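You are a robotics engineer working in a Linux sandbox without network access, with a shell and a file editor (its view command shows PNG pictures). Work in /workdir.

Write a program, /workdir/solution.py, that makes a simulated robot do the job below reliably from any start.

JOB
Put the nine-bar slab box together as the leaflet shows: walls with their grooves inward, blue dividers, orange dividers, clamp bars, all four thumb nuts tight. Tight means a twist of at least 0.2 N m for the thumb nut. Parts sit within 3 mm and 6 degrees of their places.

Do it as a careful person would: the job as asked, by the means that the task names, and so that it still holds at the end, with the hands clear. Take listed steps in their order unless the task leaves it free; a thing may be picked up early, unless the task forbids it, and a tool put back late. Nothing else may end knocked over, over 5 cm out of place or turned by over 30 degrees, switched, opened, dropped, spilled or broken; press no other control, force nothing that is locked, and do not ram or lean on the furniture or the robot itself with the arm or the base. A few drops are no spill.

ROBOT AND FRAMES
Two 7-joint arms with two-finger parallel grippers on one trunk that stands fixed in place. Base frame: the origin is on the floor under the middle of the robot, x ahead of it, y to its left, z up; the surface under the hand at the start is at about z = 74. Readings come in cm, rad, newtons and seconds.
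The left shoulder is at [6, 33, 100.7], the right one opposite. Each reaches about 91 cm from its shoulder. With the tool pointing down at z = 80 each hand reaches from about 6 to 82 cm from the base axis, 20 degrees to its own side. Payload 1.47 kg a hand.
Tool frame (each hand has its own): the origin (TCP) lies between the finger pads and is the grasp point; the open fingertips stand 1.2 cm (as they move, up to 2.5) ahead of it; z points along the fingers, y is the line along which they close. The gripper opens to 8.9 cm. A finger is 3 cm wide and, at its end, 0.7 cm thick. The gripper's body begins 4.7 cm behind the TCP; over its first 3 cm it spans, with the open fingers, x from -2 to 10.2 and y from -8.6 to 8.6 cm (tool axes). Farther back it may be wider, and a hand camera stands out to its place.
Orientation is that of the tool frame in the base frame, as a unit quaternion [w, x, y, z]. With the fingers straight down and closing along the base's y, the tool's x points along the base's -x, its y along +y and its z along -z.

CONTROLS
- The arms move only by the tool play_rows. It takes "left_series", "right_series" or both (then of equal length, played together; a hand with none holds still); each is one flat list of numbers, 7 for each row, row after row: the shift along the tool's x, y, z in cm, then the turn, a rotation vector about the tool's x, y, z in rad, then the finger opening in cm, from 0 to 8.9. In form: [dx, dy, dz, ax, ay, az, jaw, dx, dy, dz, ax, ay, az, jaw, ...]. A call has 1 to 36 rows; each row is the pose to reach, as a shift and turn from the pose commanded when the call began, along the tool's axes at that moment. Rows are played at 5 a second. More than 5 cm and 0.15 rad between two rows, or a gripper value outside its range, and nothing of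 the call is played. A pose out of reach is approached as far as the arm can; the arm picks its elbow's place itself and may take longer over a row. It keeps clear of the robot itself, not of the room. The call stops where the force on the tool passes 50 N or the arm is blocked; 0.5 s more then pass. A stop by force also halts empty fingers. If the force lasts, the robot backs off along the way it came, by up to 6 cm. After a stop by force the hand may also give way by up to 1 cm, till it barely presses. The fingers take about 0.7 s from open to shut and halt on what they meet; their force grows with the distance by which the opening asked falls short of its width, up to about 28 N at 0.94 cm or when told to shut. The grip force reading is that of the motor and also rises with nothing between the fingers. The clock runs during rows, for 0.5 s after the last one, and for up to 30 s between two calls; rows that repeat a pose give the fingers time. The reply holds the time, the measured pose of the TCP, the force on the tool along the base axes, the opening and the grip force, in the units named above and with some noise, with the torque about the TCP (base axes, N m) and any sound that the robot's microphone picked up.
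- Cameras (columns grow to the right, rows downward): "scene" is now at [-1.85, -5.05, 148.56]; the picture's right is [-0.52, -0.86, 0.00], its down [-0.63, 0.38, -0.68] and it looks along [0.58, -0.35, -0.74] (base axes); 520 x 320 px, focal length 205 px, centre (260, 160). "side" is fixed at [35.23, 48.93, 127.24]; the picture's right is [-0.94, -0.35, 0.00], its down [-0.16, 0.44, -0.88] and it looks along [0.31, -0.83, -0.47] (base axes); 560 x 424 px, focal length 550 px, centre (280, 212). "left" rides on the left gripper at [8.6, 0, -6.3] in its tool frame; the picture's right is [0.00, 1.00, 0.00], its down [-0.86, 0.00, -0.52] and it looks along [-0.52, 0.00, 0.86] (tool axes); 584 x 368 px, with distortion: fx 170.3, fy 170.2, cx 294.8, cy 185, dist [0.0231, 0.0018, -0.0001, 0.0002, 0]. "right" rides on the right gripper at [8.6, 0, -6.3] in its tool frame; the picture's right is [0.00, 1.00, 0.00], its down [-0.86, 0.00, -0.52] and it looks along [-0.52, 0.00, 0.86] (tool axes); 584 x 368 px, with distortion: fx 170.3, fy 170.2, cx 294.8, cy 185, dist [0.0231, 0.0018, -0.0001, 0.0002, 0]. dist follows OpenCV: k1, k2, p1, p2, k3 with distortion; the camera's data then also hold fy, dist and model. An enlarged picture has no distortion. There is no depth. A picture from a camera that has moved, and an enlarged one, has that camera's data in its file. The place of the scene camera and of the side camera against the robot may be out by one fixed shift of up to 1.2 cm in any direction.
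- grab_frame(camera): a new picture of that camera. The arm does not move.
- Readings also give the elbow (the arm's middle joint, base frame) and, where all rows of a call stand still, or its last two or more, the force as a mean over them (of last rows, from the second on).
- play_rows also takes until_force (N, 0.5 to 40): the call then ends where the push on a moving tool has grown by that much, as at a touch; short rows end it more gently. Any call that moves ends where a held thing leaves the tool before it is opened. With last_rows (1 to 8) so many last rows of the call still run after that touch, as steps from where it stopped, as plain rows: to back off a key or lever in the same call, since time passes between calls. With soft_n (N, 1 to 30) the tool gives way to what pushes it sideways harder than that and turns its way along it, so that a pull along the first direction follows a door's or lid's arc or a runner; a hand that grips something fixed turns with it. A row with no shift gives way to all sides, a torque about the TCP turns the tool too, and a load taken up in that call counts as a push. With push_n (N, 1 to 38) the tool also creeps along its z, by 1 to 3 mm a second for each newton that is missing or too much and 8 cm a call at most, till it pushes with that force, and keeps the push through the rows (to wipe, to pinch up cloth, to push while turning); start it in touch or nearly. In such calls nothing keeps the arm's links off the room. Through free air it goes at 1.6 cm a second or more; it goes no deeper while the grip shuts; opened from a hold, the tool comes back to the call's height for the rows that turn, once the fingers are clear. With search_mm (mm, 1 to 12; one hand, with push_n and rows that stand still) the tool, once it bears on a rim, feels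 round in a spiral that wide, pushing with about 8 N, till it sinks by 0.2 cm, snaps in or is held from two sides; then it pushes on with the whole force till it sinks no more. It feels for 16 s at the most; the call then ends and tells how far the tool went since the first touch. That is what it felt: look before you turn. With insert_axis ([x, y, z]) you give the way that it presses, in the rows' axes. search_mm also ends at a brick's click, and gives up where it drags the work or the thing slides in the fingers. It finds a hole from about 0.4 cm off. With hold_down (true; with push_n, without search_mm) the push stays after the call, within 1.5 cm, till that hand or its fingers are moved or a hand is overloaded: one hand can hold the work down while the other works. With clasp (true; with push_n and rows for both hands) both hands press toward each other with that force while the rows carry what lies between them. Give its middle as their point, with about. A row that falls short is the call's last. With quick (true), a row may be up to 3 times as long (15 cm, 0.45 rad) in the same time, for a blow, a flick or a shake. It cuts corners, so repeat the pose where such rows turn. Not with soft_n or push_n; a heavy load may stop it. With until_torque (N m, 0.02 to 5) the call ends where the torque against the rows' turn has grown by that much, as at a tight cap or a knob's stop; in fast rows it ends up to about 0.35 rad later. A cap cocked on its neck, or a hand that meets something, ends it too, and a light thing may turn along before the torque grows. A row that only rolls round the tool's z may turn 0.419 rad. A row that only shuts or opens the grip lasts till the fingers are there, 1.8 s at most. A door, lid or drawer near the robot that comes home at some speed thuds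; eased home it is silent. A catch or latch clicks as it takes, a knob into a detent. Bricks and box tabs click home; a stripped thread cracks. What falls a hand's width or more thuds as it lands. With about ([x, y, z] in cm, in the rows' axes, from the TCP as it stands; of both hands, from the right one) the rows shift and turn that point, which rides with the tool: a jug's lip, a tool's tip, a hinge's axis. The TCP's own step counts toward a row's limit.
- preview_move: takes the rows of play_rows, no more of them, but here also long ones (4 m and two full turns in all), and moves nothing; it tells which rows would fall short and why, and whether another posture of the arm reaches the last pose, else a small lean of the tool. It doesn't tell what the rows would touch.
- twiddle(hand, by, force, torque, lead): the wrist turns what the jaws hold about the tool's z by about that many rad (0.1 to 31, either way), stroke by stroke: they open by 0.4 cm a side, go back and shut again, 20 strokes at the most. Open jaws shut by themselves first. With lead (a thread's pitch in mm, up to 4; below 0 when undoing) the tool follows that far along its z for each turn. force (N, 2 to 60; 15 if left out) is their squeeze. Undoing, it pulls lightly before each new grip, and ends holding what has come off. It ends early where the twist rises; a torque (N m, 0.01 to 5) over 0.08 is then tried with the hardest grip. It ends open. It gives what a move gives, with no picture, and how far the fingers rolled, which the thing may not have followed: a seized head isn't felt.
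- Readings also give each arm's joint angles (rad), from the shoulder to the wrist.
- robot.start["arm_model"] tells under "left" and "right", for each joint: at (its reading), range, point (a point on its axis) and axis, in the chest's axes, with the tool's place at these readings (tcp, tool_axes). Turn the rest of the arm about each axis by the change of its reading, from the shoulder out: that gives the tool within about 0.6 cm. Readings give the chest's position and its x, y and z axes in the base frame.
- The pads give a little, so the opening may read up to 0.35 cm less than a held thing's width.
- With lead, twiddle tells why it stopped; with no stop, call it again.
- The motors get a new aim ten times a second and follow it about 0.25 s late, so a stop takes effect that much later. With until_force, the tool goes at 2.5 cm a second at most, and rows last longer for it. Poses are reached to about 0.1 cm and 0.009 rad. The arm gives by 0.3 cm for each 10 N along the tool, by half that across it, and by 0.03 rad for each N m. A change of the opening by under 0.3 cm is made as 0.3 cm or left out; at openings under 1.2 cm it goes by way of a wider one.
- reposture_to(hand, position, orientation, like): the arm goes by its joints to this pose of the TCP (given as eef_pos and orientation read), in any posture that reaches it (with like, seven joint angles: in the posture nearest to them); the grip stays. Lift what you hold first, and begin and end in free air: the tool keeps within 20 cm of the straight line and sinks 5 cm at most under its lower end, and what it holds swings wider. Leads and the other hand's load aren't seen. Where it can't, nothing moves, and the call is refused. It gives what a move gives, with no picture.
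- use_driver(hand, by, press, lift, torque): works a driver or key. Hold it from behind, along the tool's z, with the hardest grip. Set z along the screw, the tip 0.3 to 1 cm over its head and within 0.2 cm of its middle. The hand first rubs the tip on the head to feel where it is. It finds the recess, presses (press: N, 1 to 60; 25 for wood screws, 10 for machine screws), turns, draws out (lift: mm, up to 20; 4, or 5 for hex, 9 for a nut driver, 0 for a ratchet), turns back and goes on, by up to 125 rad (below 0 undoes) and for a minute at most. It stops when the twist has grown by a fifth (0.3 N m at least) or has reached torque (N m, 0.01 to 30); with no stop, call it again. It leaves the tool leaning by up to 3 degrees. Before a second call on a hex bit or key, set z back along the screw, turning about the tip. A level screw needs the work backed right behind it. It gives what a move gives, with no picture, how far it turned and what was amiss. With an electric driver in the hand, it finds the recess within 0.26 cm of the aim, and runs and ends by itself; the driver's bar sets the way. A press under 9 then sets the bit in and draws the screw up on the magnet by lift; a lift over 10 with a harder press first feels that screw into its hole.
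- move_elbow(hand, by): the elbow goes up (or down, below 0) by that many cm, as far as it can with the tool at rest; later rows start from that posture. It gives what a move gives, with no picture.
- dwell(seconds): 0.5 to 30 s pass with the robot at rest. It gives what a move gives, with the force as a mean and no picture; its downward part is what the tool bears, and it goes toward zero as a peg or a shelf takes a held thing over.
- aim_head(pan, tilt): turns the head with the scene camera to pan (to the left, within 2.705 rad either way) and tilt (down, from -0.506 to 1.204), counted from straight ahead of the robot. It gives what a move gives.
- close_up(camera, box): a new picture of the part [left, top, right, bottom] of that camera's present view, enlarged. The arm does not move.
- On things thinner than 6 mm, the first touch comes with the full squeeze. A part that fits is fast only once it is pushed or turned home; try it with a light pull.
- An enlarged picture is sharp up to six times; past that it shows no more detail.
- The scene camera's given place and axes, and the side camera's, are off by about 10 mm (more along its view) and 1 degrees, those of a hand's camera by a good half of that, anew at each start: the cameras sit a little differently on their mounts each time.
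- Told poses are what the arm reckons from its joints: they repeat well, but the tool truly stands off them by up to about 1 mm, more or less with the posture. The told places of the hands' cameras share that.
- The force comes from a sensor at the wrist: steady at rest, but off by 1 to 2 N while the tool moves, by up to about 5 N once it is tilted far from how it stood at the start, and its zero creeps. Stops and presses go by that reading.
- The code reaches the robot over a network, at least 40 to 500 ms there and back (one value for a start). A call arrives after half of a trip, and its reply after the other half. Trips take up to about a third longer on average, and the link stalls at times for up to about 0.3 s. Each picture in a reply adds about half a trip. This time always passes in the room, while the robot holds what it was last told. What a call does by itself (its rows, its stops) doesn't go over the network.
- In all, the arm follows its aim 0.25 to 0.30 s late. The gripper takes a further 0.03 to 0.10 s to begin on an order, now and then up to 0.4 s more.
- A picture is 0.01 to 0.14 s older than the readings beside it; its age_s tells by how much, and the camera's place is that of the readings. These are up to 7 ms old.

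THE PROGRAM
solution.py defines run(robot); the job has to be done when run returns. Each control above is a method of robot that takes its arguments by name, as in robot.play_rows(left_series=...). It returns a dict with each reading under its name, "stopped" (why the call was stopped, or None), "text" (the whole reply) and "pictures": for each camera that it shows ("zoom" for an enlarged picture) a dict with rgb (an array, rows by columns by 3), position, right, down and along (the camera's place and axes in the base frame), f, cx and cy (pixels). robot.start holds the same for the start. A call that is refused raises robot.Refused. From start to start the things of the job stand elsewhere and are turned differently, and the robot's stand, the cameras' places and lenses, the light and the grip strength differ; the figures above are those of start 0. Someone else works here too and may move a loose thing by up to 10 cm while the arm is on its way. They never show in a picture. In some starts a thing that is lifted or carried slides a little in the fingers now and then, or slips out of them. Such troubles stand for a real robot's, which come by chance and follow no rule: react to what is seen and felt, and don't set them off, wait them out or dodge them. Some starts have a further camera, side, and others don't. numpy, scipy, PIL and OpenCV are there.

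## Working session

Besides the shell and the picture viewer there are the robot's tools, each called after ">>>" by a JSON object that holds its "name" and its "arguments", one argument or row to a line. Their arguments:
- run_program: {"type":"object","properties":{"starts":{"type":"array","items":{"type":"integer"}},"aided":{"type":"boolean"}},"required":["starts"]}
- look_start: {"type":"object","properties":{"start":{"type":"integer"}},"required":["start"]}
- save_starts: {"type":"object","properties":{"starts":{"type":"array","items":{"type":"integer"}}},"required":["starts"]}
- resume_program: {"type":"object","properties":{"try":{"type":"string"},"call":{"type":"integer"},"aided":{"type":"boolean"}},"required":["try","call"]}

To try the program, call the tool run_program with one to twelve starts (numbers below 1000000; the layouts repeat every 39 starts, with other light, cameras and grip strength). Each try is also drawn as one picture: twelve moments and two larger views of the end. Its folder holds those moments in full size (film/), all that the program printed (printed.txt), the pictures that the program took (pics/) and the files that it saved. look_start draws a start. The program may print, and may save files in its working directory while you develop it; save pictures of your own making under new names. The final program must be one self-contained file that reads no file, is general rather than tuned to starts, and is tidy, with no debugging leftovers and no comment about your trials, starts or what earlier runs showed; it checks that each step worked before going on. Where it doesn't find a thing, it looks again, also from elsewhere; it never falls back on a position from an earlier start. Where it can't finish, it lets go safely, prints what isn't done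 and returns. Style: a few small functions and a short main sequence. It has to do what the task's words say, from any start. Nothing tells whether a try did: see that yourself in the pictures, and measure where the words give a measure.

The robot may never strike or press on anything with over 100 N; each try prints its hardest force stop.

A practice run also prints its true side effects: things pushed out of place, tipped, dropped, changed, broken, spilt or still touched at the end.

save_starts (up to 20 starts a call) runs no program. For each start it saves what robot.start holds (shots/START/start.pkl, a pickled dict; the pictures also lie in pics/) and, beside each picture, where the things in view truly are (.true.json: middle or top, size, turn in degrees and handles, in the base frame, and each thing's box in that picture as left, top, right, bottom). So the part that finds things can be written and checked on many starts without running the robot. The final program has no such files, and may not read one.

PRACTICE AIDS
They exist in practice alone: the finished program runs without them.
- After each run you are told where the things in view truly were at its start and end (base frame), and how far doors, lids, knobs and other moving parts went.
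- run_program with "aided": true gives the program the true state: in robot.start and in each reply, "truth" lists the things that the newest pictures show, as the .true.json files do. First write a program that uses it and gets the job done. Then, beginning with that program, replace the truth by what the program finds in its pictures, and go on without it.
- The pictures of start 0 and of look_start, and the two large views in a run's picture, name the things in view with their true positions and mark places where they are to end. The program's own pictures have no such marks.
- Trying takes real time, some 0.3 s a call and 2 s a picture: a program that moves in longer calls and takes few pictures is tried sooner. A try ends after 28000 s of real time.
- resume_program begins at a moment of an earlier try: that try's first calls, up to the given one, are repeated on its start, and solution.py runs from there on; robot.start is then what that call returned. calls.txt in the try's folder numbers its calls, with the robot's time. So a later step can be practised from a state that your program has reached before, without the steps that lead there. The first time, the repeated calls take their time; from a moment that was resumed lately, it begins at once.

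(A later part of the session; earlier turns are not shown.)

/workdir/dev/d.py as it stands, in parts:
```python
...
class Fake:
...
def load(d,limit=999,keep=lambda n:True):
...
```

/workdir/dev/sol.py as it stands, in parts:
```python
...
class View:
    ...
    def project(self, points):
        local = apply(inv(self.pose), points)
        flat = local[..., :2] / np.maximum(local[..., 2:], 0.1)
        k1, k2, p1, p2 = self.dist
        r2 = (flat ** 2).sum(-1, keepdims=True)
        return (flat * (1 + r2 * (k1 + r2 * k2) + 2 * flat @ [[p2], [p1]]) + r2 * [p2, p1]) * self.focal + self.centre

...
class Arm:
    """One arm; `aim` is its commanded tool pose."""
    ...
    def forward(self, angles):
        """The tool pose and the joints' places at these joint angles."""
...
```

View /workdir/runs/025_start45/film.png

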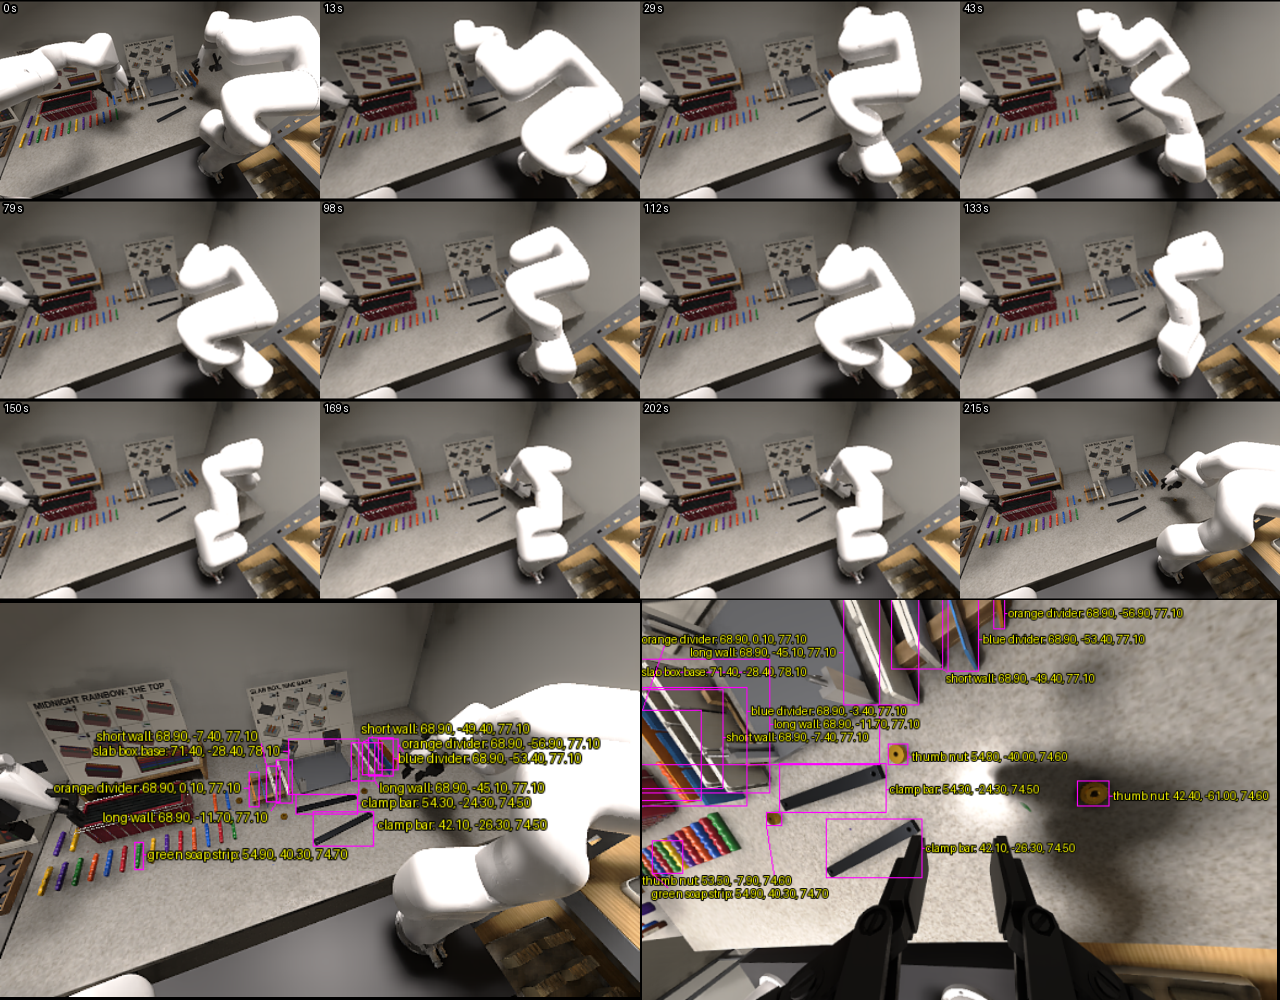

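```bash
cd /workdir/dev && W=260 ./lg 025_start48 | grep -A8 '^95 ';  W=260 ./lg 025_start45 | grep -A8 '^92 '; sed -n '/def reaches/,/def swing/p;/def look_at/,/^# ---/p' sol.py
```

```text
95 play_ p=[41.64,0.57,89.42] a=-49.0,60.1,-0.0 F=[0.2,0.0,-0.5] T=[-0.03,-0.02,-0.02] g=3.92
96 repos p=[39.91,2.29,90.95] a=-16.1,34.6,-0.0 F=[-0.2,-0.1,-0.7] T=[0.0,-0.07,0.0] g=3.92
97 repos p=[38.15,4.07,92.45] a=0.1,8.5,-0.1 F=[-0.1,0.1,-0.5] T=[0.0,-0.03,-0.01] g=3.92
98 dwell p=[38.14,4.07,92.43] a=0.1,8.4,-0.1 F=[-0.2,-0.2,-0.6] T=[0.04,-0.05,0.0] g=3.92
99 grab_frame
100 repos p=[38.13,-5.95,92.5] a=-0.2,8.7,0.1 F=[0.2,-0.2,-0.5] T=[0.03,0.02,0.0] g=3.92
101 dwell p=[38.13,-5.94,92.5] a=-0.1,8.6,0.0 F=[0.1,-0.1,-0.6] T=[0.03,0.01,0.0] g=3.92
102 grab_frame
Traceback (most recent call last):
92 play_ p=[44.31,-59.34,76.54] a=-127.0,60.1,-0.0 F=[-1.7,-0.1,-0.8] T=[-0.08,-0.06,0.15] g=3.93
93 play_ p=[44.29,-59.38,89.47] a=-127.0,60.1,-0.1 F=[-1.5,-0.3,-1.4] T=[-0.13,-0.02,0.12] g=3.93
94 repos p=[42.77,-58.56,90.23] a=-93.9,47.2,-0.3 F=[-0.7,0.8,-0.5] T=[-0.14,-0.07,0.06] g=3.93
95 repos p=[41.24,-57.66,90.98] a=-67.9,34.5,-0.2 F=[0.0,1.2,-0.6] T=[-0.21,-0.03,-0.06] g=3.93
96 repos p=[39.67,-56.88,91.68] a=-41.9,21.6,0.1 F=[-0.3,0.7,-0.6] T=[-0.12,-0.06,-0.04] g=3.93
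97 repos p=[44.39,-50.57,90.23] a=-25.8,13.9,17.1 F=[0.6,-0.1,-0.4] T=[0.01,0.07,0.0] g=3.93 the right forearm leant on something, up to 49 N | stopped (right hand): the arm was blocked (forearm on something outside); the commanded pose is now the measur
Traceback (most recent call last):
 File "solution.py", line 13, in run
 job.pick_up(t); job.turn_over(t); tell(t,'turned')

    def swing(self, goal):
    def look_at(self, thing, yaw, lean=0.15):
        """Pictures of the thing from its two sides, with the hand leaning out as far as its reach needs."""
        views, bearing = [], self.bearing(thing.pose)
        for side in (-5, 5):
            poses = (frame(*thing.pose[:2, 3], TABLE + 6, bearing, -more) @ downward(0, 0, 0, yaw - bearing, lean) @ frame(-3, side, -13)
                     for more in sorted(np.arange(-30, 40) * 0.03, key=abs))
            self.travel(next(filter(self.reaches, (at_height(pose, max(pose[2, 3], CRUISE)) for pose in poses)), self.aim))
            views.append(self.look())
        return views


# ---------------------------------------------------------------- the job
```

```bash
cd /workdir/dev && cat > t12.py <<'E'
from d import *
L=spy.load('025_start45'); R=Arm(Fake(L[0][2]),'right')
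for n in list(range(62,73))+list(range(93,98)):
    name,kw,r=L[n]; print(n,np.array(kw.get('like',[])),np.array(r['right_joint angles']),r['right_elbow'],np.array(kw.get('position',[])))
L=spy.load('025_start48')
ims=[cv2.imread(L[n][2]['pictures']['right']['file']) for n in (99,102)]
cv2.imwrite('../pics/m1.png',np.hstack(ims))
L=spy.load('020_start49')
for n in (377,378,379):
    name,kw,r=L[n]; print(n,np.array(kw.get('like',[])),np.array(r.get('right_joint angles',[])),r.get('right_elbow'),np.array(kw.get('position',[])))
E
python t12.py
```

```text
62 [ 0.3   0.47 -1.18  1.94  0.59  1.31  0.3 ] [ 0.27  0.45 -1.13  1.94  0.56  1.3   0.33] [21.4, -33.71, 126.19] [ 42.67 -61.5   89.5 ]
63 [ 0.24  0.46 -1.27  2.06  0.94  1.36  0.76] [ 0.21  0.42 -1.23  2.06  0.91  1.33  0.78] [20.3, -34.99, 126.7] [ 42.34 -62.    89.5 ]
64 [] [ 0.21  0.42 -1.23  2.06  0.91  1.33  0.78] [20.41, -35.0, 126.69] []
65 [] [ 0.09  0.55 -1.08  2.09  1.05  1.26  0.65] [23.79, -36.1, 124.38] []
66 [] [ 0.01  0.69 -0.97  2.09  1.18  1.22  0.54] [26.9, -37.2, 121.39] []
67 [] [ 0.01  0.69 -0.97  2.09  1.18  1.23  0.55] [26.9, -37.2, 121.39] []
68 [] [ 0.2   0.41 -1.22  2.06  0.9   1.32  0.78] [20.2, -35.1, 126.8] []
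69 [ 0.63  0.43 -1.44  2.14  0.65  1.06  1.08] [ 0.62  0.42 -1.43  2.14  0.63  1.05  1.09] [19.2, -29.9, 127.19] [ 42.84 -61.35  89.5 ]
70 [ 0.77  0.35 -1.36  2.18  0.1   0.9   1.53] [ 0.76  0.35 -1.36  2.17  0.1   0.9   1.52] [17.6, -29.09, 127.8] [ 43.33 -60.69  89.5 ]
71 [-0.35  0.15  0.    2.15 -0.75  1.09  2.17] [-0.32  0.15 -0.03  2.15 -0.74  1.08  2.15] [15.21, -36.21, 128.81] [ 43.83 -60.04  89.5 ]
72 [-0.19  0.41  0.    1.94 -0.89  1.49  2.45] [-0.16  0.41 -0.03  1.94 -0.89  1.49  2.44] [22.41, -35.8, 125.41] [ 44.32 -59.39  89.5 ]
93 [] [-0.16  0.41 -0.04  1.94 -0.89  1.48  2.44] [22.31, -35.8, 125.39] []
94 [-0.3  -0.03 -0.    2.44 -1.13  0.91  2.16] [-0.25 -0.03 -0.05  2.43 -1.13  0.91  2.15] [10.1, -34.29, 130.21] [ 42.78 -58.55  90.23]
95 [-0.55 -0.26 -0.    2.64 -0.95  0.43  1.46] [-0.55 -0.26  0.    2.64 -0.95  0.43  1.46] [3.79, -31.71, 130.4] [ 41.24 -57.72  90.95]
96 [-1.16 -0.4   0.59  2.67  0.36  0.46 -0.13] [-1.12 -0.39  0.55  2.67  0.32  0.45 -0.1 ] [5.39, -25.51, 129.49] [ 39.7  -56.88  91.68]
97 [ 1.54  0.53 -2.21  2.55  0.72  0.78 -0.73] [-0.31 -0.19 -0.23  2.52  0.47  0.65 -0.47] [5.1, -34.02, 130.42] [ 38.92 -56.47  92.04]
377 [ 3.1   0.82 -2.4   2.57  0.54  1.41  3.14] [ 2.68  1.23 -2.2   2.52  0.83  1.73  2.8 ] [-15.8, -17.3, 113.6] [ 22.85 -11.36  94.89]
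378 [ 3.12  0.86 -2.45  2.61  0.6   1.39 -2.5 ] [ 3.03  0.92 -2.4   2.6   0.65  1.44 -2.55] [-14.41, -27.19, 121.6] [ 22.85 -11.36  94.89]
379 [ 3.1   0.82 -2.4   2.57  0.54  1.41 -3.14] [ 1.36 -0.47 -0.51  2.57  0.04  1.34 -2.33] [6.61, -42.5, 128.9] [ 22.85 -11.36  94.89]
```

View /workdir/pics/m1.png

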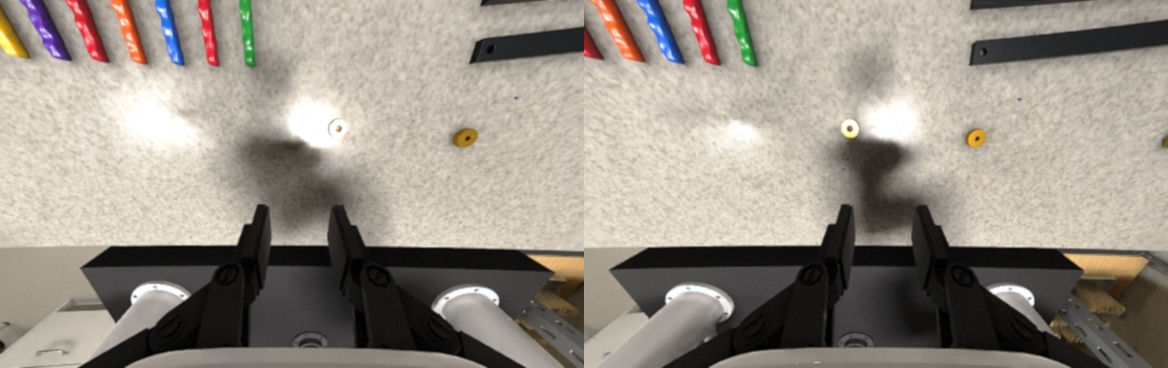

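```bash
cd /workdir && python -c "
import cv2,numpy as np
a=cv2.resize(cv2.imread('start0/pics/000_scene.png'),None,fx=1.325,fy=1.325,interpolation=cv2.INTER_CUBIC); b=cv2.imread('start0/pics/000_side.png')
cv2.imwrite('pics/m1.png',np.hstack([a[:424],b]))"; ls runs/025_start45/film shots | head -60 | tr '\n' ' '
```

```text
runs/025_start45/film: 00_0s.png 01_13s.png 02_29s.png 03_43s.png 04_79s.png 05_98s.png 06_112s.png 07_133s.png 08_150s.png 09_169s.png 10_202s.png 11_215s.png  shots: 0 1 10 11 12 13 14 15 16 17 18 19 2 20 21 22 23 24 25 26 27 28 29 3 30 31 32 33 34 35 36 37 38 39 4 5 6 7 8 9 
```

View /workdir/pics/m1.png

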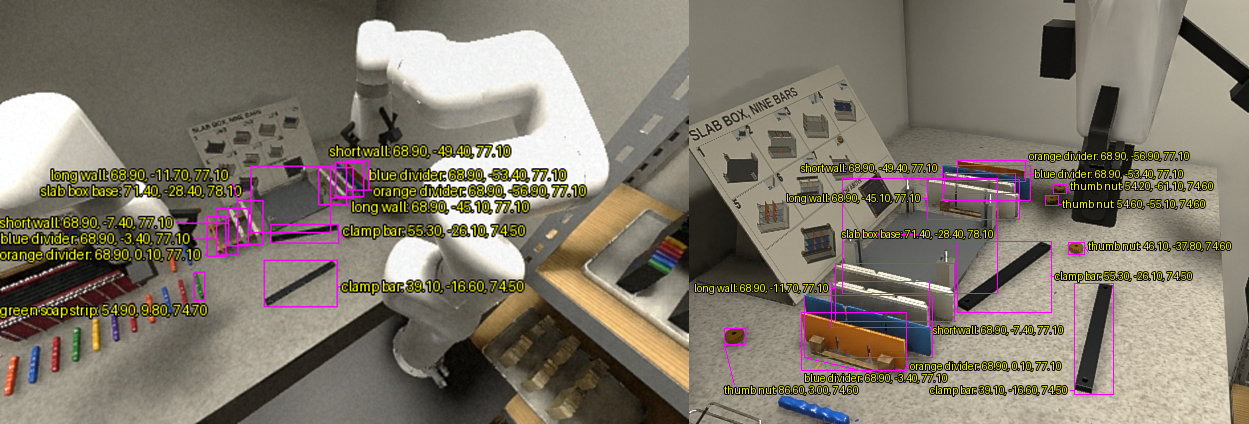

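```bash
cd /workdir/dev && cat > t12.py <<'E'
from d import *
V=load('025_start45'); ims=[]
for k in (0,3,4,7):
    ims.append(np.uint8(V[k].image[:,:,::-1]))
cv2.imwrite('../pics/m1.png',np.vstack([np.hstack(ims[:2]),np.hstack(ims[2:])]))
E
python t12.py
```

```text
025_start45 calib 3.4s [ 0.04 -0.27  0.57] [-0.39  0.38  0.15]
```

View /workdir/pics/m1.png

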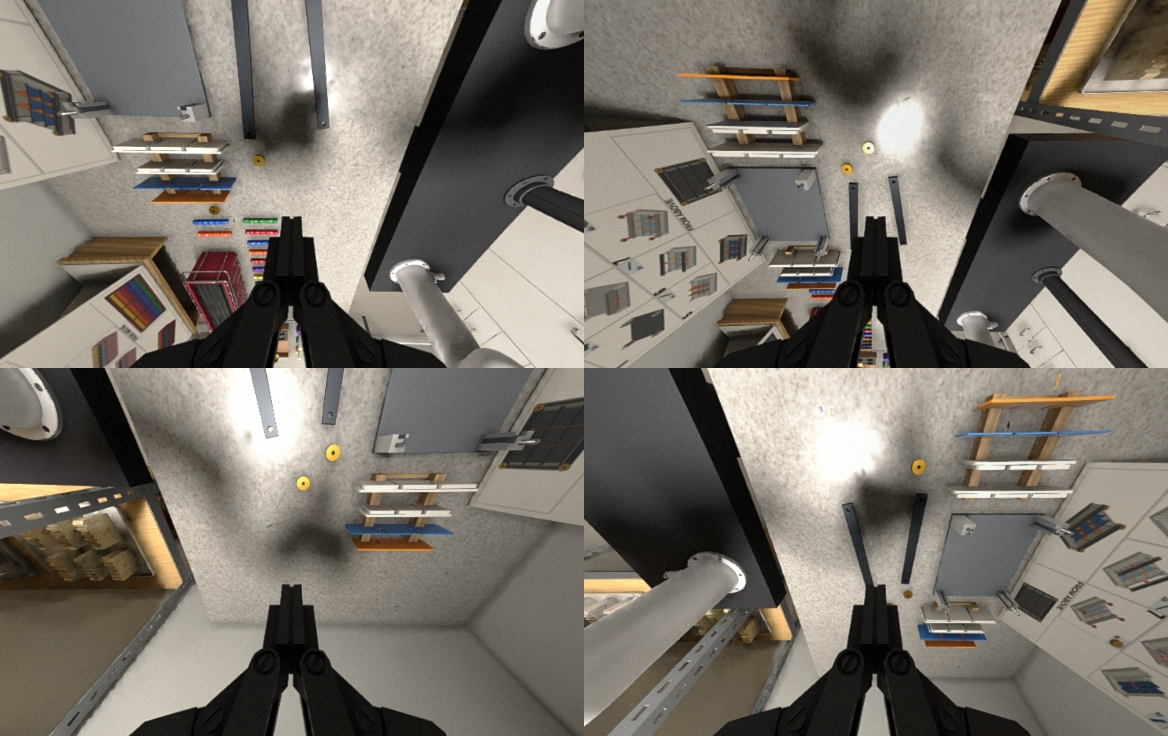

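```bash
cd /workdir/dev && cat > t12.py <<'E'
from d import *
V=load('025_start45')
obs={3:[(456,118),(576,128)],4:[(10,147),(130,125)],7:[(36,347),(136,257)]}
def f(p):
    return np.concatenate([V[k].project(np.array([p[0],p[1],p[2+2*i+j]]))-u for i,(k,us) in enumerate(obs.items()) for j,u in enumerate(us)])
r=least_squares(f,[15,-52,60,100,100,60,100,70]); print(r.x,r.fun)
post=r.x[:2]
def clear(R,a):
    _,pl=R.forward(a); P=np.vstack([np.linspace(pl[1],pl[3],8),np.linspace(pl[3],pl[5],8)])[:,:2]
    return norm(np.maximum(P-post-2,0),axis=1).min()
for d,ns in (('025_start45',(96,97)),('020_start49',(379,385)),('018_start64',(438,439))):
    L=spy.load(d); R=Arm(Fake(L[0][2]),'right')
    for n in ns:
        a=np.array(L[n][2]['right_joint angles']); print(d,n,clear(R,a)); print(R.forward(a)[1][[2,3,4,5,6]].ravel())
for s in range(39):
    st=pickle.load(open(f'../shots/{s}/start.pkl','rb'))
    import json,glob
    T=[t for f in glob.glob(f'../shots/{s}/pics/*.true.json') for t in (lambda j:j if isinstance(j,list) else j.get('things',[]))(json.load(open(f))) if t['name']=='blue divider']
    print(s,sorted({tuple(t.get('centre',t.get('middle'))[:2]) for t in T})[-1:],end='; ')
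E
python t12.py
```

```text
[ -0.27 -49.75  54.54  78.3   79.56  55.91  96.45  76.44] [ 1.23 -7.93  0.1  -0.72 -0.78 -4.01 -1.44 -6.61  4.44  4.35 -2.35 -2.23]
025_start45 96 15.338438329493775
[  1.11 -22.98 127.79   5.39 -25.5  129.49  28.22 -45.56 111.88  28.22 -45.56 111.88  35.61 -53.18 105.64]
025_start45 97 13.675879177648593
[  0.69 -31.3  129.46   5.1  -33.97 130.43  31.43 -48.7  112.44  31.43 -48.7  112.44  39.34 -53.05 104.06]
020_start49 379 7.100110489085963
[  3.22 -46.01 126.8    6.59 -42.57 128.87  25.   -15.18 116.87  25.   -15.18 116.87  25.11 -10.4  105.51]
020_start49 385 8.40011150417233
[  3.51 -44.67 127.46   6.87 -41.1  129.32  25.41 -14.06 116.74  25.41 -14.06 116.74  25.5   -9.39 105.33]
018_start64 438 13.185946907585581
[  5.29 -35.28 129.89  10.04 -37.51 129.83  29.48 -44.06 101.34  29.48 -44.06 101.34  36.87 -45.92  91.65]
018_start64 439 10.848884045139798
[  3.94 -37.08 129.62   8.65 -39.39 129.64  29.32 -44.57 101.73  29.32 -44.57 101.73  36.75 -45.33  91.92]
0 [(68.9, -3.4)]; 1 [(68.9, -3.4)]; 2 [(68.9, -13.4)]; 3 [(68.9, -8.4)]; 4 [(68.9, -3.4)]; 5 [(68.9, -3.4)]; 6 [(68.9, -3.4)]; 7 [(68.9, -3.4)]; 8 [(68.9, -8.4)]; 9 [(68.9, -3.4)]; 10 [(68.9, -3.4)]; 11 [(68.9, -3.4)]; 12 [(68.9, -3.4)]; 13 [(68.9, -3.4)]; 14 [(68.9, -3.4)]; 15 [(68.9, -3.4)]; 16 [(68.9, -3.4)]; 17 [(68.9, -13.4)]; 18 [(68.9, -3.4)]; 19 [(68.9, -3.4)]; 20 [(68.9, -3.4)]; 21 [(68.9, -3.4)]; 22 [(68.9, -3.4)]; 23 [(68.9, -3.4)]; 24 [(68.9, -3.4)]; 25 [(73.9, -8.4)]; 26 [(68.9, -3.4)]; 27 [(68.9, -3.4)]; 28 [(68.9, -3.4)]; 29 [(68.9, -8.4)]; 30 [(68.9, -3.4)]; 31 [(68.9, -3.4)]; 32 [(68.9, -3.4)]; 33 [(68.9, -3.4)]; 34 [(68.9, -3.4)]; 35 [(68.9, -3.4)]; 36 [(68.9, -3.4)]; 37 [(68.9, -8.4)]; 38 [(68.9, -3.4)]; 
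```

```bash
cd /workdir; ls; ls dev; wc -l dev/sol.py; sed -n 1,330p dev/sol.py
```

```text
dev
pics
runs
shots
solution.py
start0
__pycache__
an1.py
an2.py
an3.py
an4.py
base1.py
d.py
data.py
dr.py
drops1.py
drops2.py
e1.py
e2.py
e3.py
e4.py
e5.py
ed.py
fallen.pkl
kin.py
lg
lib0.py
mont.py
mounts.pkl
nuts1.py
pic.py
runner.py
short.py
sol.py
sol_018.py
sol_020.py
sol_023.py
spy.py
stub.py
t1.py
t10.py
t11.py
t12.py
t13.py
t14.py
t15.py
t2.py
t3.py
t4.py
t5.py
t6.py
t7.py
t8.py
t9.py
truths.py
v.py
vt.py
950 dev/sol.py
"""Puts the nine-bar slab box together. Lengths are in cm; poses are 4 x 4 matrices in the base frame."""
from contextlib import suppress
from itertools import combinations, islice, product

import cv2
import numpy as np
from numpy.linalg import inv, norm
from scipy.ndimage import center_of_mass, maximum_filter
from scipy.optimize import least_squares
from scipy.spatial.transform import Rotation

TABLE = 74.0
CRUISE = TABLE + 15.5
CELL = 0.2
PLAY = 1.4
TIP = 2.4
SEEN = 0.38
SURVEY = [(46, -14, -1), (61, -10, -1), (64, -50, -1), (48, -48, -1), (48, -48, 1), (64, -50, 1), (61, -10, 1), (46, -14, 1)]
NUDGES = [(0, 0, 0, 0)] + [size * sign * np.array(way) for size in (0.18, 0.36)
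                           for way in ((0, 1, 0, 0), (1, 0, 0, 0), (0, 0, 0, 0.1)) for sign in (1, -1)]
QUARTER = np.pi / 2
CORNERS = [(1, -1), (1, 1), (-1, -1), (-1, 1)]


class Stuck(Exception):
    """A step could not be done."""


class Lost(Exception):
    """A part is gone from its spot or from the fingers; carries the pose where it last was."""


# ---------------------------------------------------------------- geometry

def frame(x=0, y=0, z=0, yaw=0, pitch=0, roll=0):
    pose = np.eye(4)
    pose[:3, :3] = Rotation.from_euler("ZYX", [yaw, pitch, roll]).as_matrix()
    pose[:3, 3] = x, y, z
    return pose


def from_axes(axes, origin):
    return np.vstack([np.transpose([*axes, origin]), [0, 0, 0, 1]])


def coords(pose):
    return np.r_[pose[:3, 3], np.arctan2([pose[1, 0], -pose[2, 0], pose[2, 1]], [pose[0, 0], norm(pose[:2, 0]), pose[2, 2]])]


def downward(x=0, y=0, z=0, yaw=0, lean=0):
    """A tool pose with the fingers down, the camera on the side `yaw`, leaning out toward that side."""
    return frame(x, y, z, yaw, -lean, np.pi)


def at_height(pose, z):
    return frame(z=z - pose[2, 3]) @ pose


def above(tool, height):
    """The tool pose that much higher, reached in the plane of the fingers."""
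    up = np.eye(3)[2] - tool[2, 1] * tool[:3, 1]
    return frame(*height * up / up[2]) @ tool


def apply(pose, points):
    return np.asarray(points) @ pose[:3, :3].T + pose[:3, 3]


def wrap(angle):
    return (angle + np.pi) % (2 * np.pi) - np.pi


def level_grid(x0, x1, y0, y1, z, step):
    return np.stack(np.broadcast_arrays(np.arange(x0, x1, step)[:, None], np.arange(y0, y1, step), z), -1)


def as_blocks(rows):
    """Rows (x0, x1, y0, y1, z0, z1) as an array of lower and upper bounds."""
    return np.sort(np.reshape([row[:6] for row in rows], (-1, 3, 2)))


def hidden(eye, points, pose, blocks):
    """Which points the blocks at that pose hide from the eye."""
    eye, points = apply(inv(pose), eye), apply(inv(pose), points)
    reach = (blocks - eye[:, None]) / (points - eye + 1e-9)[:, None, :, None]
    enter, leave = reach.min(3).max(2), reach.max(3).min(2)
    return ((enter < leave) & (enter < 0.985) & (leave > 0)).any(1)


def distances(points, blocks):
    return norm(points[:, None] - points[:, None].clip(blocks[..., 0], blocks[..., 1]), axis=2)


def clearance(points, pose, blocks):
    """Each point's distance from the blocks at that pose."""
    return distances(apply(inv(pose), points), blocks).min(1)


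def gripper_blocks(gap):
    half = gap / 2 + 0.03
    return as_blocks([(x0, x1, side * y0, side * y1, z0, z1) for side in (1, -1) for x0, x1, y0, y1, z0, z1 in (
        (-1.1, 1.1, half, half + 0.8, -2, 2.6 - 0.016 * gap ** 2), (-1.6, 1.6, half, half + 1.7, -2.2, 0.5),
        (-1.6, 1.9, half / 2 + 0.3, half + 2.8, -4.7, -2.2), (-4, 3.9, 0, 6.5, -12, -4.7))])


def hand_room(obstacles, tool, gap):
    """How far the hand keeps from the obstacles; below zero if it would be in the table."""
    blocks = np.vstack([gripper_blocks(gap), as_blocks([(3.9, 10.2, -3, 3, -10, -4.7)])])
    lowest = (blocks * tool[2, :3, None]).min(2).sum(1).min() + tool[2, 3]
    return clearance(obstacles, tool, blocks).min() if lowest > TABLE - 0.35 else -0.2


# ---------------------------------------------------------------- the parts

def block_edges(block):
    """The twelve edges of a block, each as a row of points."""
    (x0, x1), (y0, y1), (z0, z1) = as_blocks([block])[0]
    bottom, top = ([(x0 + dx, y0 + dy, z), (x1 - dx, y0 + dy, z), (x1 - dx, y1 - dy, z), (x0 + dx, y1 - dy, z)]
                   for dx, dy, z in ((0, 0, z0), (*block[6:], z1)))
    ends = [(ring[k - 1], ring[k]) for ring in (bottom, top) for k in range(4)] + [(p, (*p[:2], z1 - 0.4)) for p in bottom]
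    return [np.linspace(a, b, int(2 * norm(np.subtract(a, b))) + 3) for a, b in ends]


class Kind:
    """A part's shape about its middle, its tint against the table, and how far the fingertips go down its sides.

    A block is (x0, x1, y0, y1, z0, z1, chamfer in x, chamfer in y); a circle on the top and bottom is (x, radius)."""

    def __init__(self, name, blocks, tint=None, bite=0.0, circles=(), symmetry=2):
        self.name, self.blocks, self.tint, self.bite = name, as_blocks(blocks), tint, bite
        self.half, self.round = self.blocks[..., 1].max(0), symmetry > 2
        self.turns = [frame(yaw=2 * np.pi * k / symmetry) for k in range(symmetry)]
        lines = [line for block in blocks for line in block_edges(block) if not self.round]
        for (x, radius), z in product(circles, self.blocks[0, 2]):
            turn = np.linspace(0, 2 * np.pi, int(9 + 20 * radius))
            lines.append(radius * np.c_[np.cos(turn), np.sin(turn), 0 * turn] + [x, 0, z])
        strokes = np.concatenate([np.stack([line[:-1], line[1:]], 1) for line in lines])
        self.strokes = strokes[(distances(strokes.mean(1), self.blocks) < 0.12).sum(1) == 1]


class Thing:
    def __init__(self, kind, pose):
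        self.kind, self.pose = kind, pose

    @property
    def points(self):
        return apply(self.pose, self.kind.strokes.mean(1))

    @property
    def askew(self):
        return self.pose[2, 2] < 1 - 1e-9

    def width(self, tool):
        return 2 * self.kind.half[1 + (abs(tool[:, 1] @ self.pose[:, 2]) > 0.7)]

    def holds(self):
        """Poses for the fingertips on each side that faces up, each with a cost that is least for the middle of the top."""
        kind, half = self.kind, self.kind.half
        turns, offsets = (np.arange(24) / 12, [0]) if kind.round else ((0, 1), np.arange(-6, 7, 1.5))
        for side, turn, offset, bite in product(range(4), turns, offsets, {kind.bite, min(kind.bite, 1.4)}):
            facing = self.pose @ frame(offset, roll=side * QUARTER)
            if facing[2, 2] > 0.55:
                tips = facing @ downward(z=-half[1] if side % 2 else half[2] - bite, yaw=turn * np.pi)
                yield tips, 2 * bool(side or offset) + 0.15 * abs(offset) + 2 * (kind.bite - bite) - facing[2, 2]


def wall(name, half, groove):
    panels = ((0.48 - half, -groove - 0.2), (0.2 - groove, groove - 0.2), (groove + 0.2, half - 0.48))
    blocks = [(-half, half, 0, 0.6, -2.5, 2.5, 0, 0.1)] + [(*span, -0.6, 0, -2.5, 2.5, 0.19, 0) for span in panels]
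    return Kind(name, blocks, (0, 0.5, 0.5), 2.7, symmetry=1)


def divider(name, half, slot, side, tint):
    """A divider with two slots in its upper (side 1) or lower (side -1) half."""
    tongues = ((-half, -slot - 0.2), (0.2 - slot, slot - 0.2), (slot + 0.2, half))
    blocks = [(-half, half, -0.15, 0.15, 0, -2.45 * side, 0, 0.06)] + [(*span, -0.15, 0.15, 0, 2.45 * side, 0.1, 0.06) for span in tongues]
    return Kind(name, blocks[::-side], tint, 2.7)


BASE = Kind("base", [(-11.7, 11.7, -9.6, 9.6, -0.6, 0.6, 0, 0)]
            + [(9.3 * i, 11.5 * i, 7.2 * j, 9.4 * j, 0.6, 5.6, 0, 0) for i, j in CORNERS], (-2, 0, 1.5))
LONG, SHORT = wall("long wall", 9.75, 3.15), wall("short wall", 7.65, 2.45)
BLUE = divider("blue divider", 9.8, 3.15, 1, (-0.5, 0, 0.5))
ORANGE = divider("orange divider", 7.7, 2.45, -1, (0.6, 0, -0.4))
BAR = Kind("clamp bar", [(-11.7, 11.7, -1.1, 1.1, -0.5, 0.5, 0, 0)], (-0.5, -0.5, 0), 0.75, [(10.6, 0.4), (-10.6, 0.4)])
NUT = Kind("thumb nut", [(-1.3, 1.3, -1.3, 1.3, -0.6, 0.6, 0, 0)], (0, 1, -1), 0.95, [(0, 1.25), (0, 0.33)], 24)
RACK = Kind("rack", [(4.35 * side, 5.95 * side, -10.1, 4.9, 0, 2.2, 0, 0) for side in (1, -1)]
            + [(-4.35, 4.35, y, y + 1, 0, 0.6, 0, 0) for y in (-10.1, 3.9)])

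RACKED = {BLUE: 0, ORANGE: 3.5, SHORT: -4, LONG: -8.3}
LEAFLET = [(LONG, frame(0, 7.8, 3.1)), (LONG, frame(0, -7.8, 3.1, np.pi)),
           *[(SHORT, frame(9.9 * side, 0, 3.1, -QUARTER * side)) for side in (1, -1)],
           *[(BLUE, frame(0, 2.45 * side, 3.05)) for side in (1, -1)],
           *[(ORANGE, frame(3.15 * side, 0, 3.05, QUARTER)) for side in (1, -1)],
           *[(BAR, frame(0, 8.5 * side, 6.1)) for side in (-1, 1)],
           *[(NUT, frame(10.6 * i, 8.5 * j, 7.2)) for i, j in CORNERS]]


# ---------------------------------------------------------------- seeing

class View:
    """A hand camera's picture, with the tool pose it was taken from and the (pose, blocks) that stood before the lens."""

    def __init__(self, picture, tool, mount, screens):
        self.image = np.float32(picture["rgb"])
        self.focal = picture["f"], picture.get("fy", picture["f"])
        self.centre = picture["cx"] - 0.5, picture["cy"] - 0.5
        self.dist = picture.get("dist", [0] * 4)[:4]
        self.tool, self.mount, self.screens = tool, mount, screens

    @property
    def pose(self):
        return self.tool @ self.mount

    def project(self, points):
        local = apply(inv(self.pose), points)
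        flat = local[..., :2] / np.maximum(local[..., 2:], 0.1)
        k1, k2, p1, p2 = self.dist
        r2 = (flat ** 2).sum(-1, keepdims=True)
        return (flat * (1 + r2 * (k1 + r2 * k2) + 2 * flat @ [[p2], [p1]]) + r2 * [p2, p1]) * self.focal + self.centre

    def sees(self, points, things=()):
        pixels = self.project(points)
        seen = np.all((pixels > 3) & (pixels < np.array(self.image.shape[1::-1]) - 4), -1)
        for pose, blocks in self.screens + [(thing.pose, thing.kind.blocks) for thing in things]:
            seen[seen] = ~hidden(self.pose[:3, 3], points[seen], pose, blocks)
        return seen

    def sample(self, pixels):
        return cv2.remap(self.image, np.float32(pixels), None, cv2.INTER_CUBIC, borderMode=cv2.BORDER_REPLICATE)

    def plan(self, grid):
        """The picture laid flat on a level grid of points, and where that is valid."""
        coarse = grid[::4, ::4]
        rays = coarse - self.pose[:3, 3]
        valid = self.sees(coarse) & (norm(rays[..., :2], axis=2) < -1.5 * rays[..., 2])
        return self.sample(self.project(grid)).clip(0), cv2.resize(np.float32(valid), grid.shape[1::-1]) > 0.99


def grain_matches(views, search):
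    """Pairs of (tool pose, camera ray) that show the same patch of the table's grain."""
    step, half = 0.15, 16
    grid, edge = level_grid(22, 86, -80, 20, TABLE, step), half + search
    plans = []
    for view in views:
        image, valid = view.plan(grid)
        grey = np.log(image.mean(2) + 20)
        grain = np.tanh(8 * (cv2.GaussianBlur(grey, None, 1) - cv2.GaussianBlur(grey, None, 4)))
        plans.append((view, grain * valid, cv2.erode(np.uint8(valid), np.ones((2 * half, 2 * half)))))
    for (one, grain1, valid1), (two, grain2, valid2) in combinations(plans, 2):
        for i, j in 24 * np.argwhere((valid1 & valid2)[edge:-edge:24, edge:-edge:24]) + edge:
            score = cv2.matchTemplate(grain2[i - edge:i + edge, j - edge:j + edge],
                                      grain1[i - half:i + half, j - half:j + half], cv2.TM_CCOEFF_NORMED)
            if score.max() > 0.6:
                offset = step * (np.array(center_of_mass((score / score.max() - 0.75).clip(0))) - search)
                yield ((one.tool, two.tool),
                       (apply(inv(one.pose), grid[i, j]), apply(inv(two.pose), grid[i, j] + [*offset, 0])))


def calibrate(views):
    """Finds how the camera really sits on the hand, by making the table's grain agree between the views."""
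    def misfit(error):
        poses = tools @ mount @ frame(*error)
        ways = np.einsum("...ij,...j", poses[..., :3, :3], rays)
        spots = poses[..., :2, 3] + ways[..., :2] * ((TABLE - poses[..., 2, 3]) / ways[..., 2])[..., None]
        return (spots[:, 0] - spots[:, 1]).ravel()

    mount = views[0].mount
    for search in (30, 8, 3):
        matches = list(grain_matches(views, search))
        if len(matches) < 50:
            raise Stuck("the table's grain can't be made out")
        tools, rays = map(np.array, zip(*matches))
        mount[:] = mount @ frame(*least_squares(misfit, np.zeros(6), loss="cauchy", f_scale=0.02 * search, x_scale="jac").x)


def edge_support(view, strokes, anchor, slack):
    """A function that tells, for small steps of the anchor, how well each stroke lies on an edge of the picture."""
    ends, middle = view.project(strokes), strokes.mean(1)
    along = ends[:, 1] - ends[:, 0]
    normal = along[:, ::-1] * [1, -1] / norm(along, axis=1)[:, None]
    moved = [view.project(apply(anchor @ frame(*nudge) @ inv(anchor), middle)) for nudge in 1e-4 * np.eye(6)]
    slope = 3e4 * ((moved - view.project(middle)) * normal).sum(2).T  # in thirds of a pixel
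    width = int(min(2.5 * norm(slope * slack, axis=1).max(), 200)) + 12
    across = ends[:, :1] + np.arange(-width - 3, width + 4)[:, None] / 3 * normal[:, None]
    profile = np.mean([view.sample(across + part * along[:, None]) for part in (0.2, 0.4, 0.6, 0.8)], 0)
    rise = norm(profile[:, 6:] - profile[:, :-6], axis=2)
    contrast = (rise == maximum_filter(rise, (1, 7))) * rise / (0.12 * norm(profile[:, 3:-3], axis=2) + 7)
    support = np.log1p(5 * cv2.GaussianBlur(contrast ** 2, (19, 1), 2))
    return lambda steps: np.take_along_axis(support, np.int32(slope @ steps.T + width + 0.5).clip(0, 2 * width), 1)


def fit(views, things, slack, others=()):
    """Moves the things, as one body, onto their edges in the views; tells what share of the edges was found.

    The slack is how far each coordinate of the first thing may be off."""
    slack, total, dice = np.add(slack, 1e-9), np.zeros(6), np.random.default_rng(0)
    for spreads in ((1, 1, 0.7, 0.5, 0.3, 0.2), (0.2, 0.1, 0.05, 0.02)):
        anchor, step = things[0].pose, np.zeros(6)
        strokes = np.concatenate([apply(thing.pose, thing.kind.strokes) for thing in things])
        seen = [(view, strokes[view.sees(strokes.mean(1), {*things, *others})]) for view in views]
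        supports = [edge_support(view, part, anchor, slack * spreads[0]) for view, part in seen if len(part) > 5]
        if not supports:
            return 0.0
        for spread in spreads:
            steps = np.vstack([step, step + spread * slack * dice.normal(size=(1200, 6))])
            support = np.concatenate([each(steps) for each in supports])
            best = np.argmax(support.sum(0) - norm((total + steps) / slack, axis=1) ** 2)
            step = steps[best]
        total += step
        shift(things, anchor @ frame(*step))
    return 1 - np.exp(-support[:, best]).mean()


def shift(things, pose):
    """Gives the first thing this pose, and takes the others along."""
    change = pose @ inv(things[0].pose)
    for thing in things:
        thing.pose = change @ thing.pose


def mosaic(views, z):
    """A level grid of points, and the views' median colour there as a log ratio to the table's."""
    grid = level_grid(22, 98, -86, 22, z, CELL)
    plans = [np.ma.array(np.log(image + 15), mask=np.dstack([~valid] * 3)) for image, valid in (view.plan(grid) for view in views)]
    image = np.ma.median(np.ma.stack(plans), 0)
    return grid, np.float32((image - np.ma.median(image, (0, 1))).filled(0))


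def candidates(views, kind, z, count):
```

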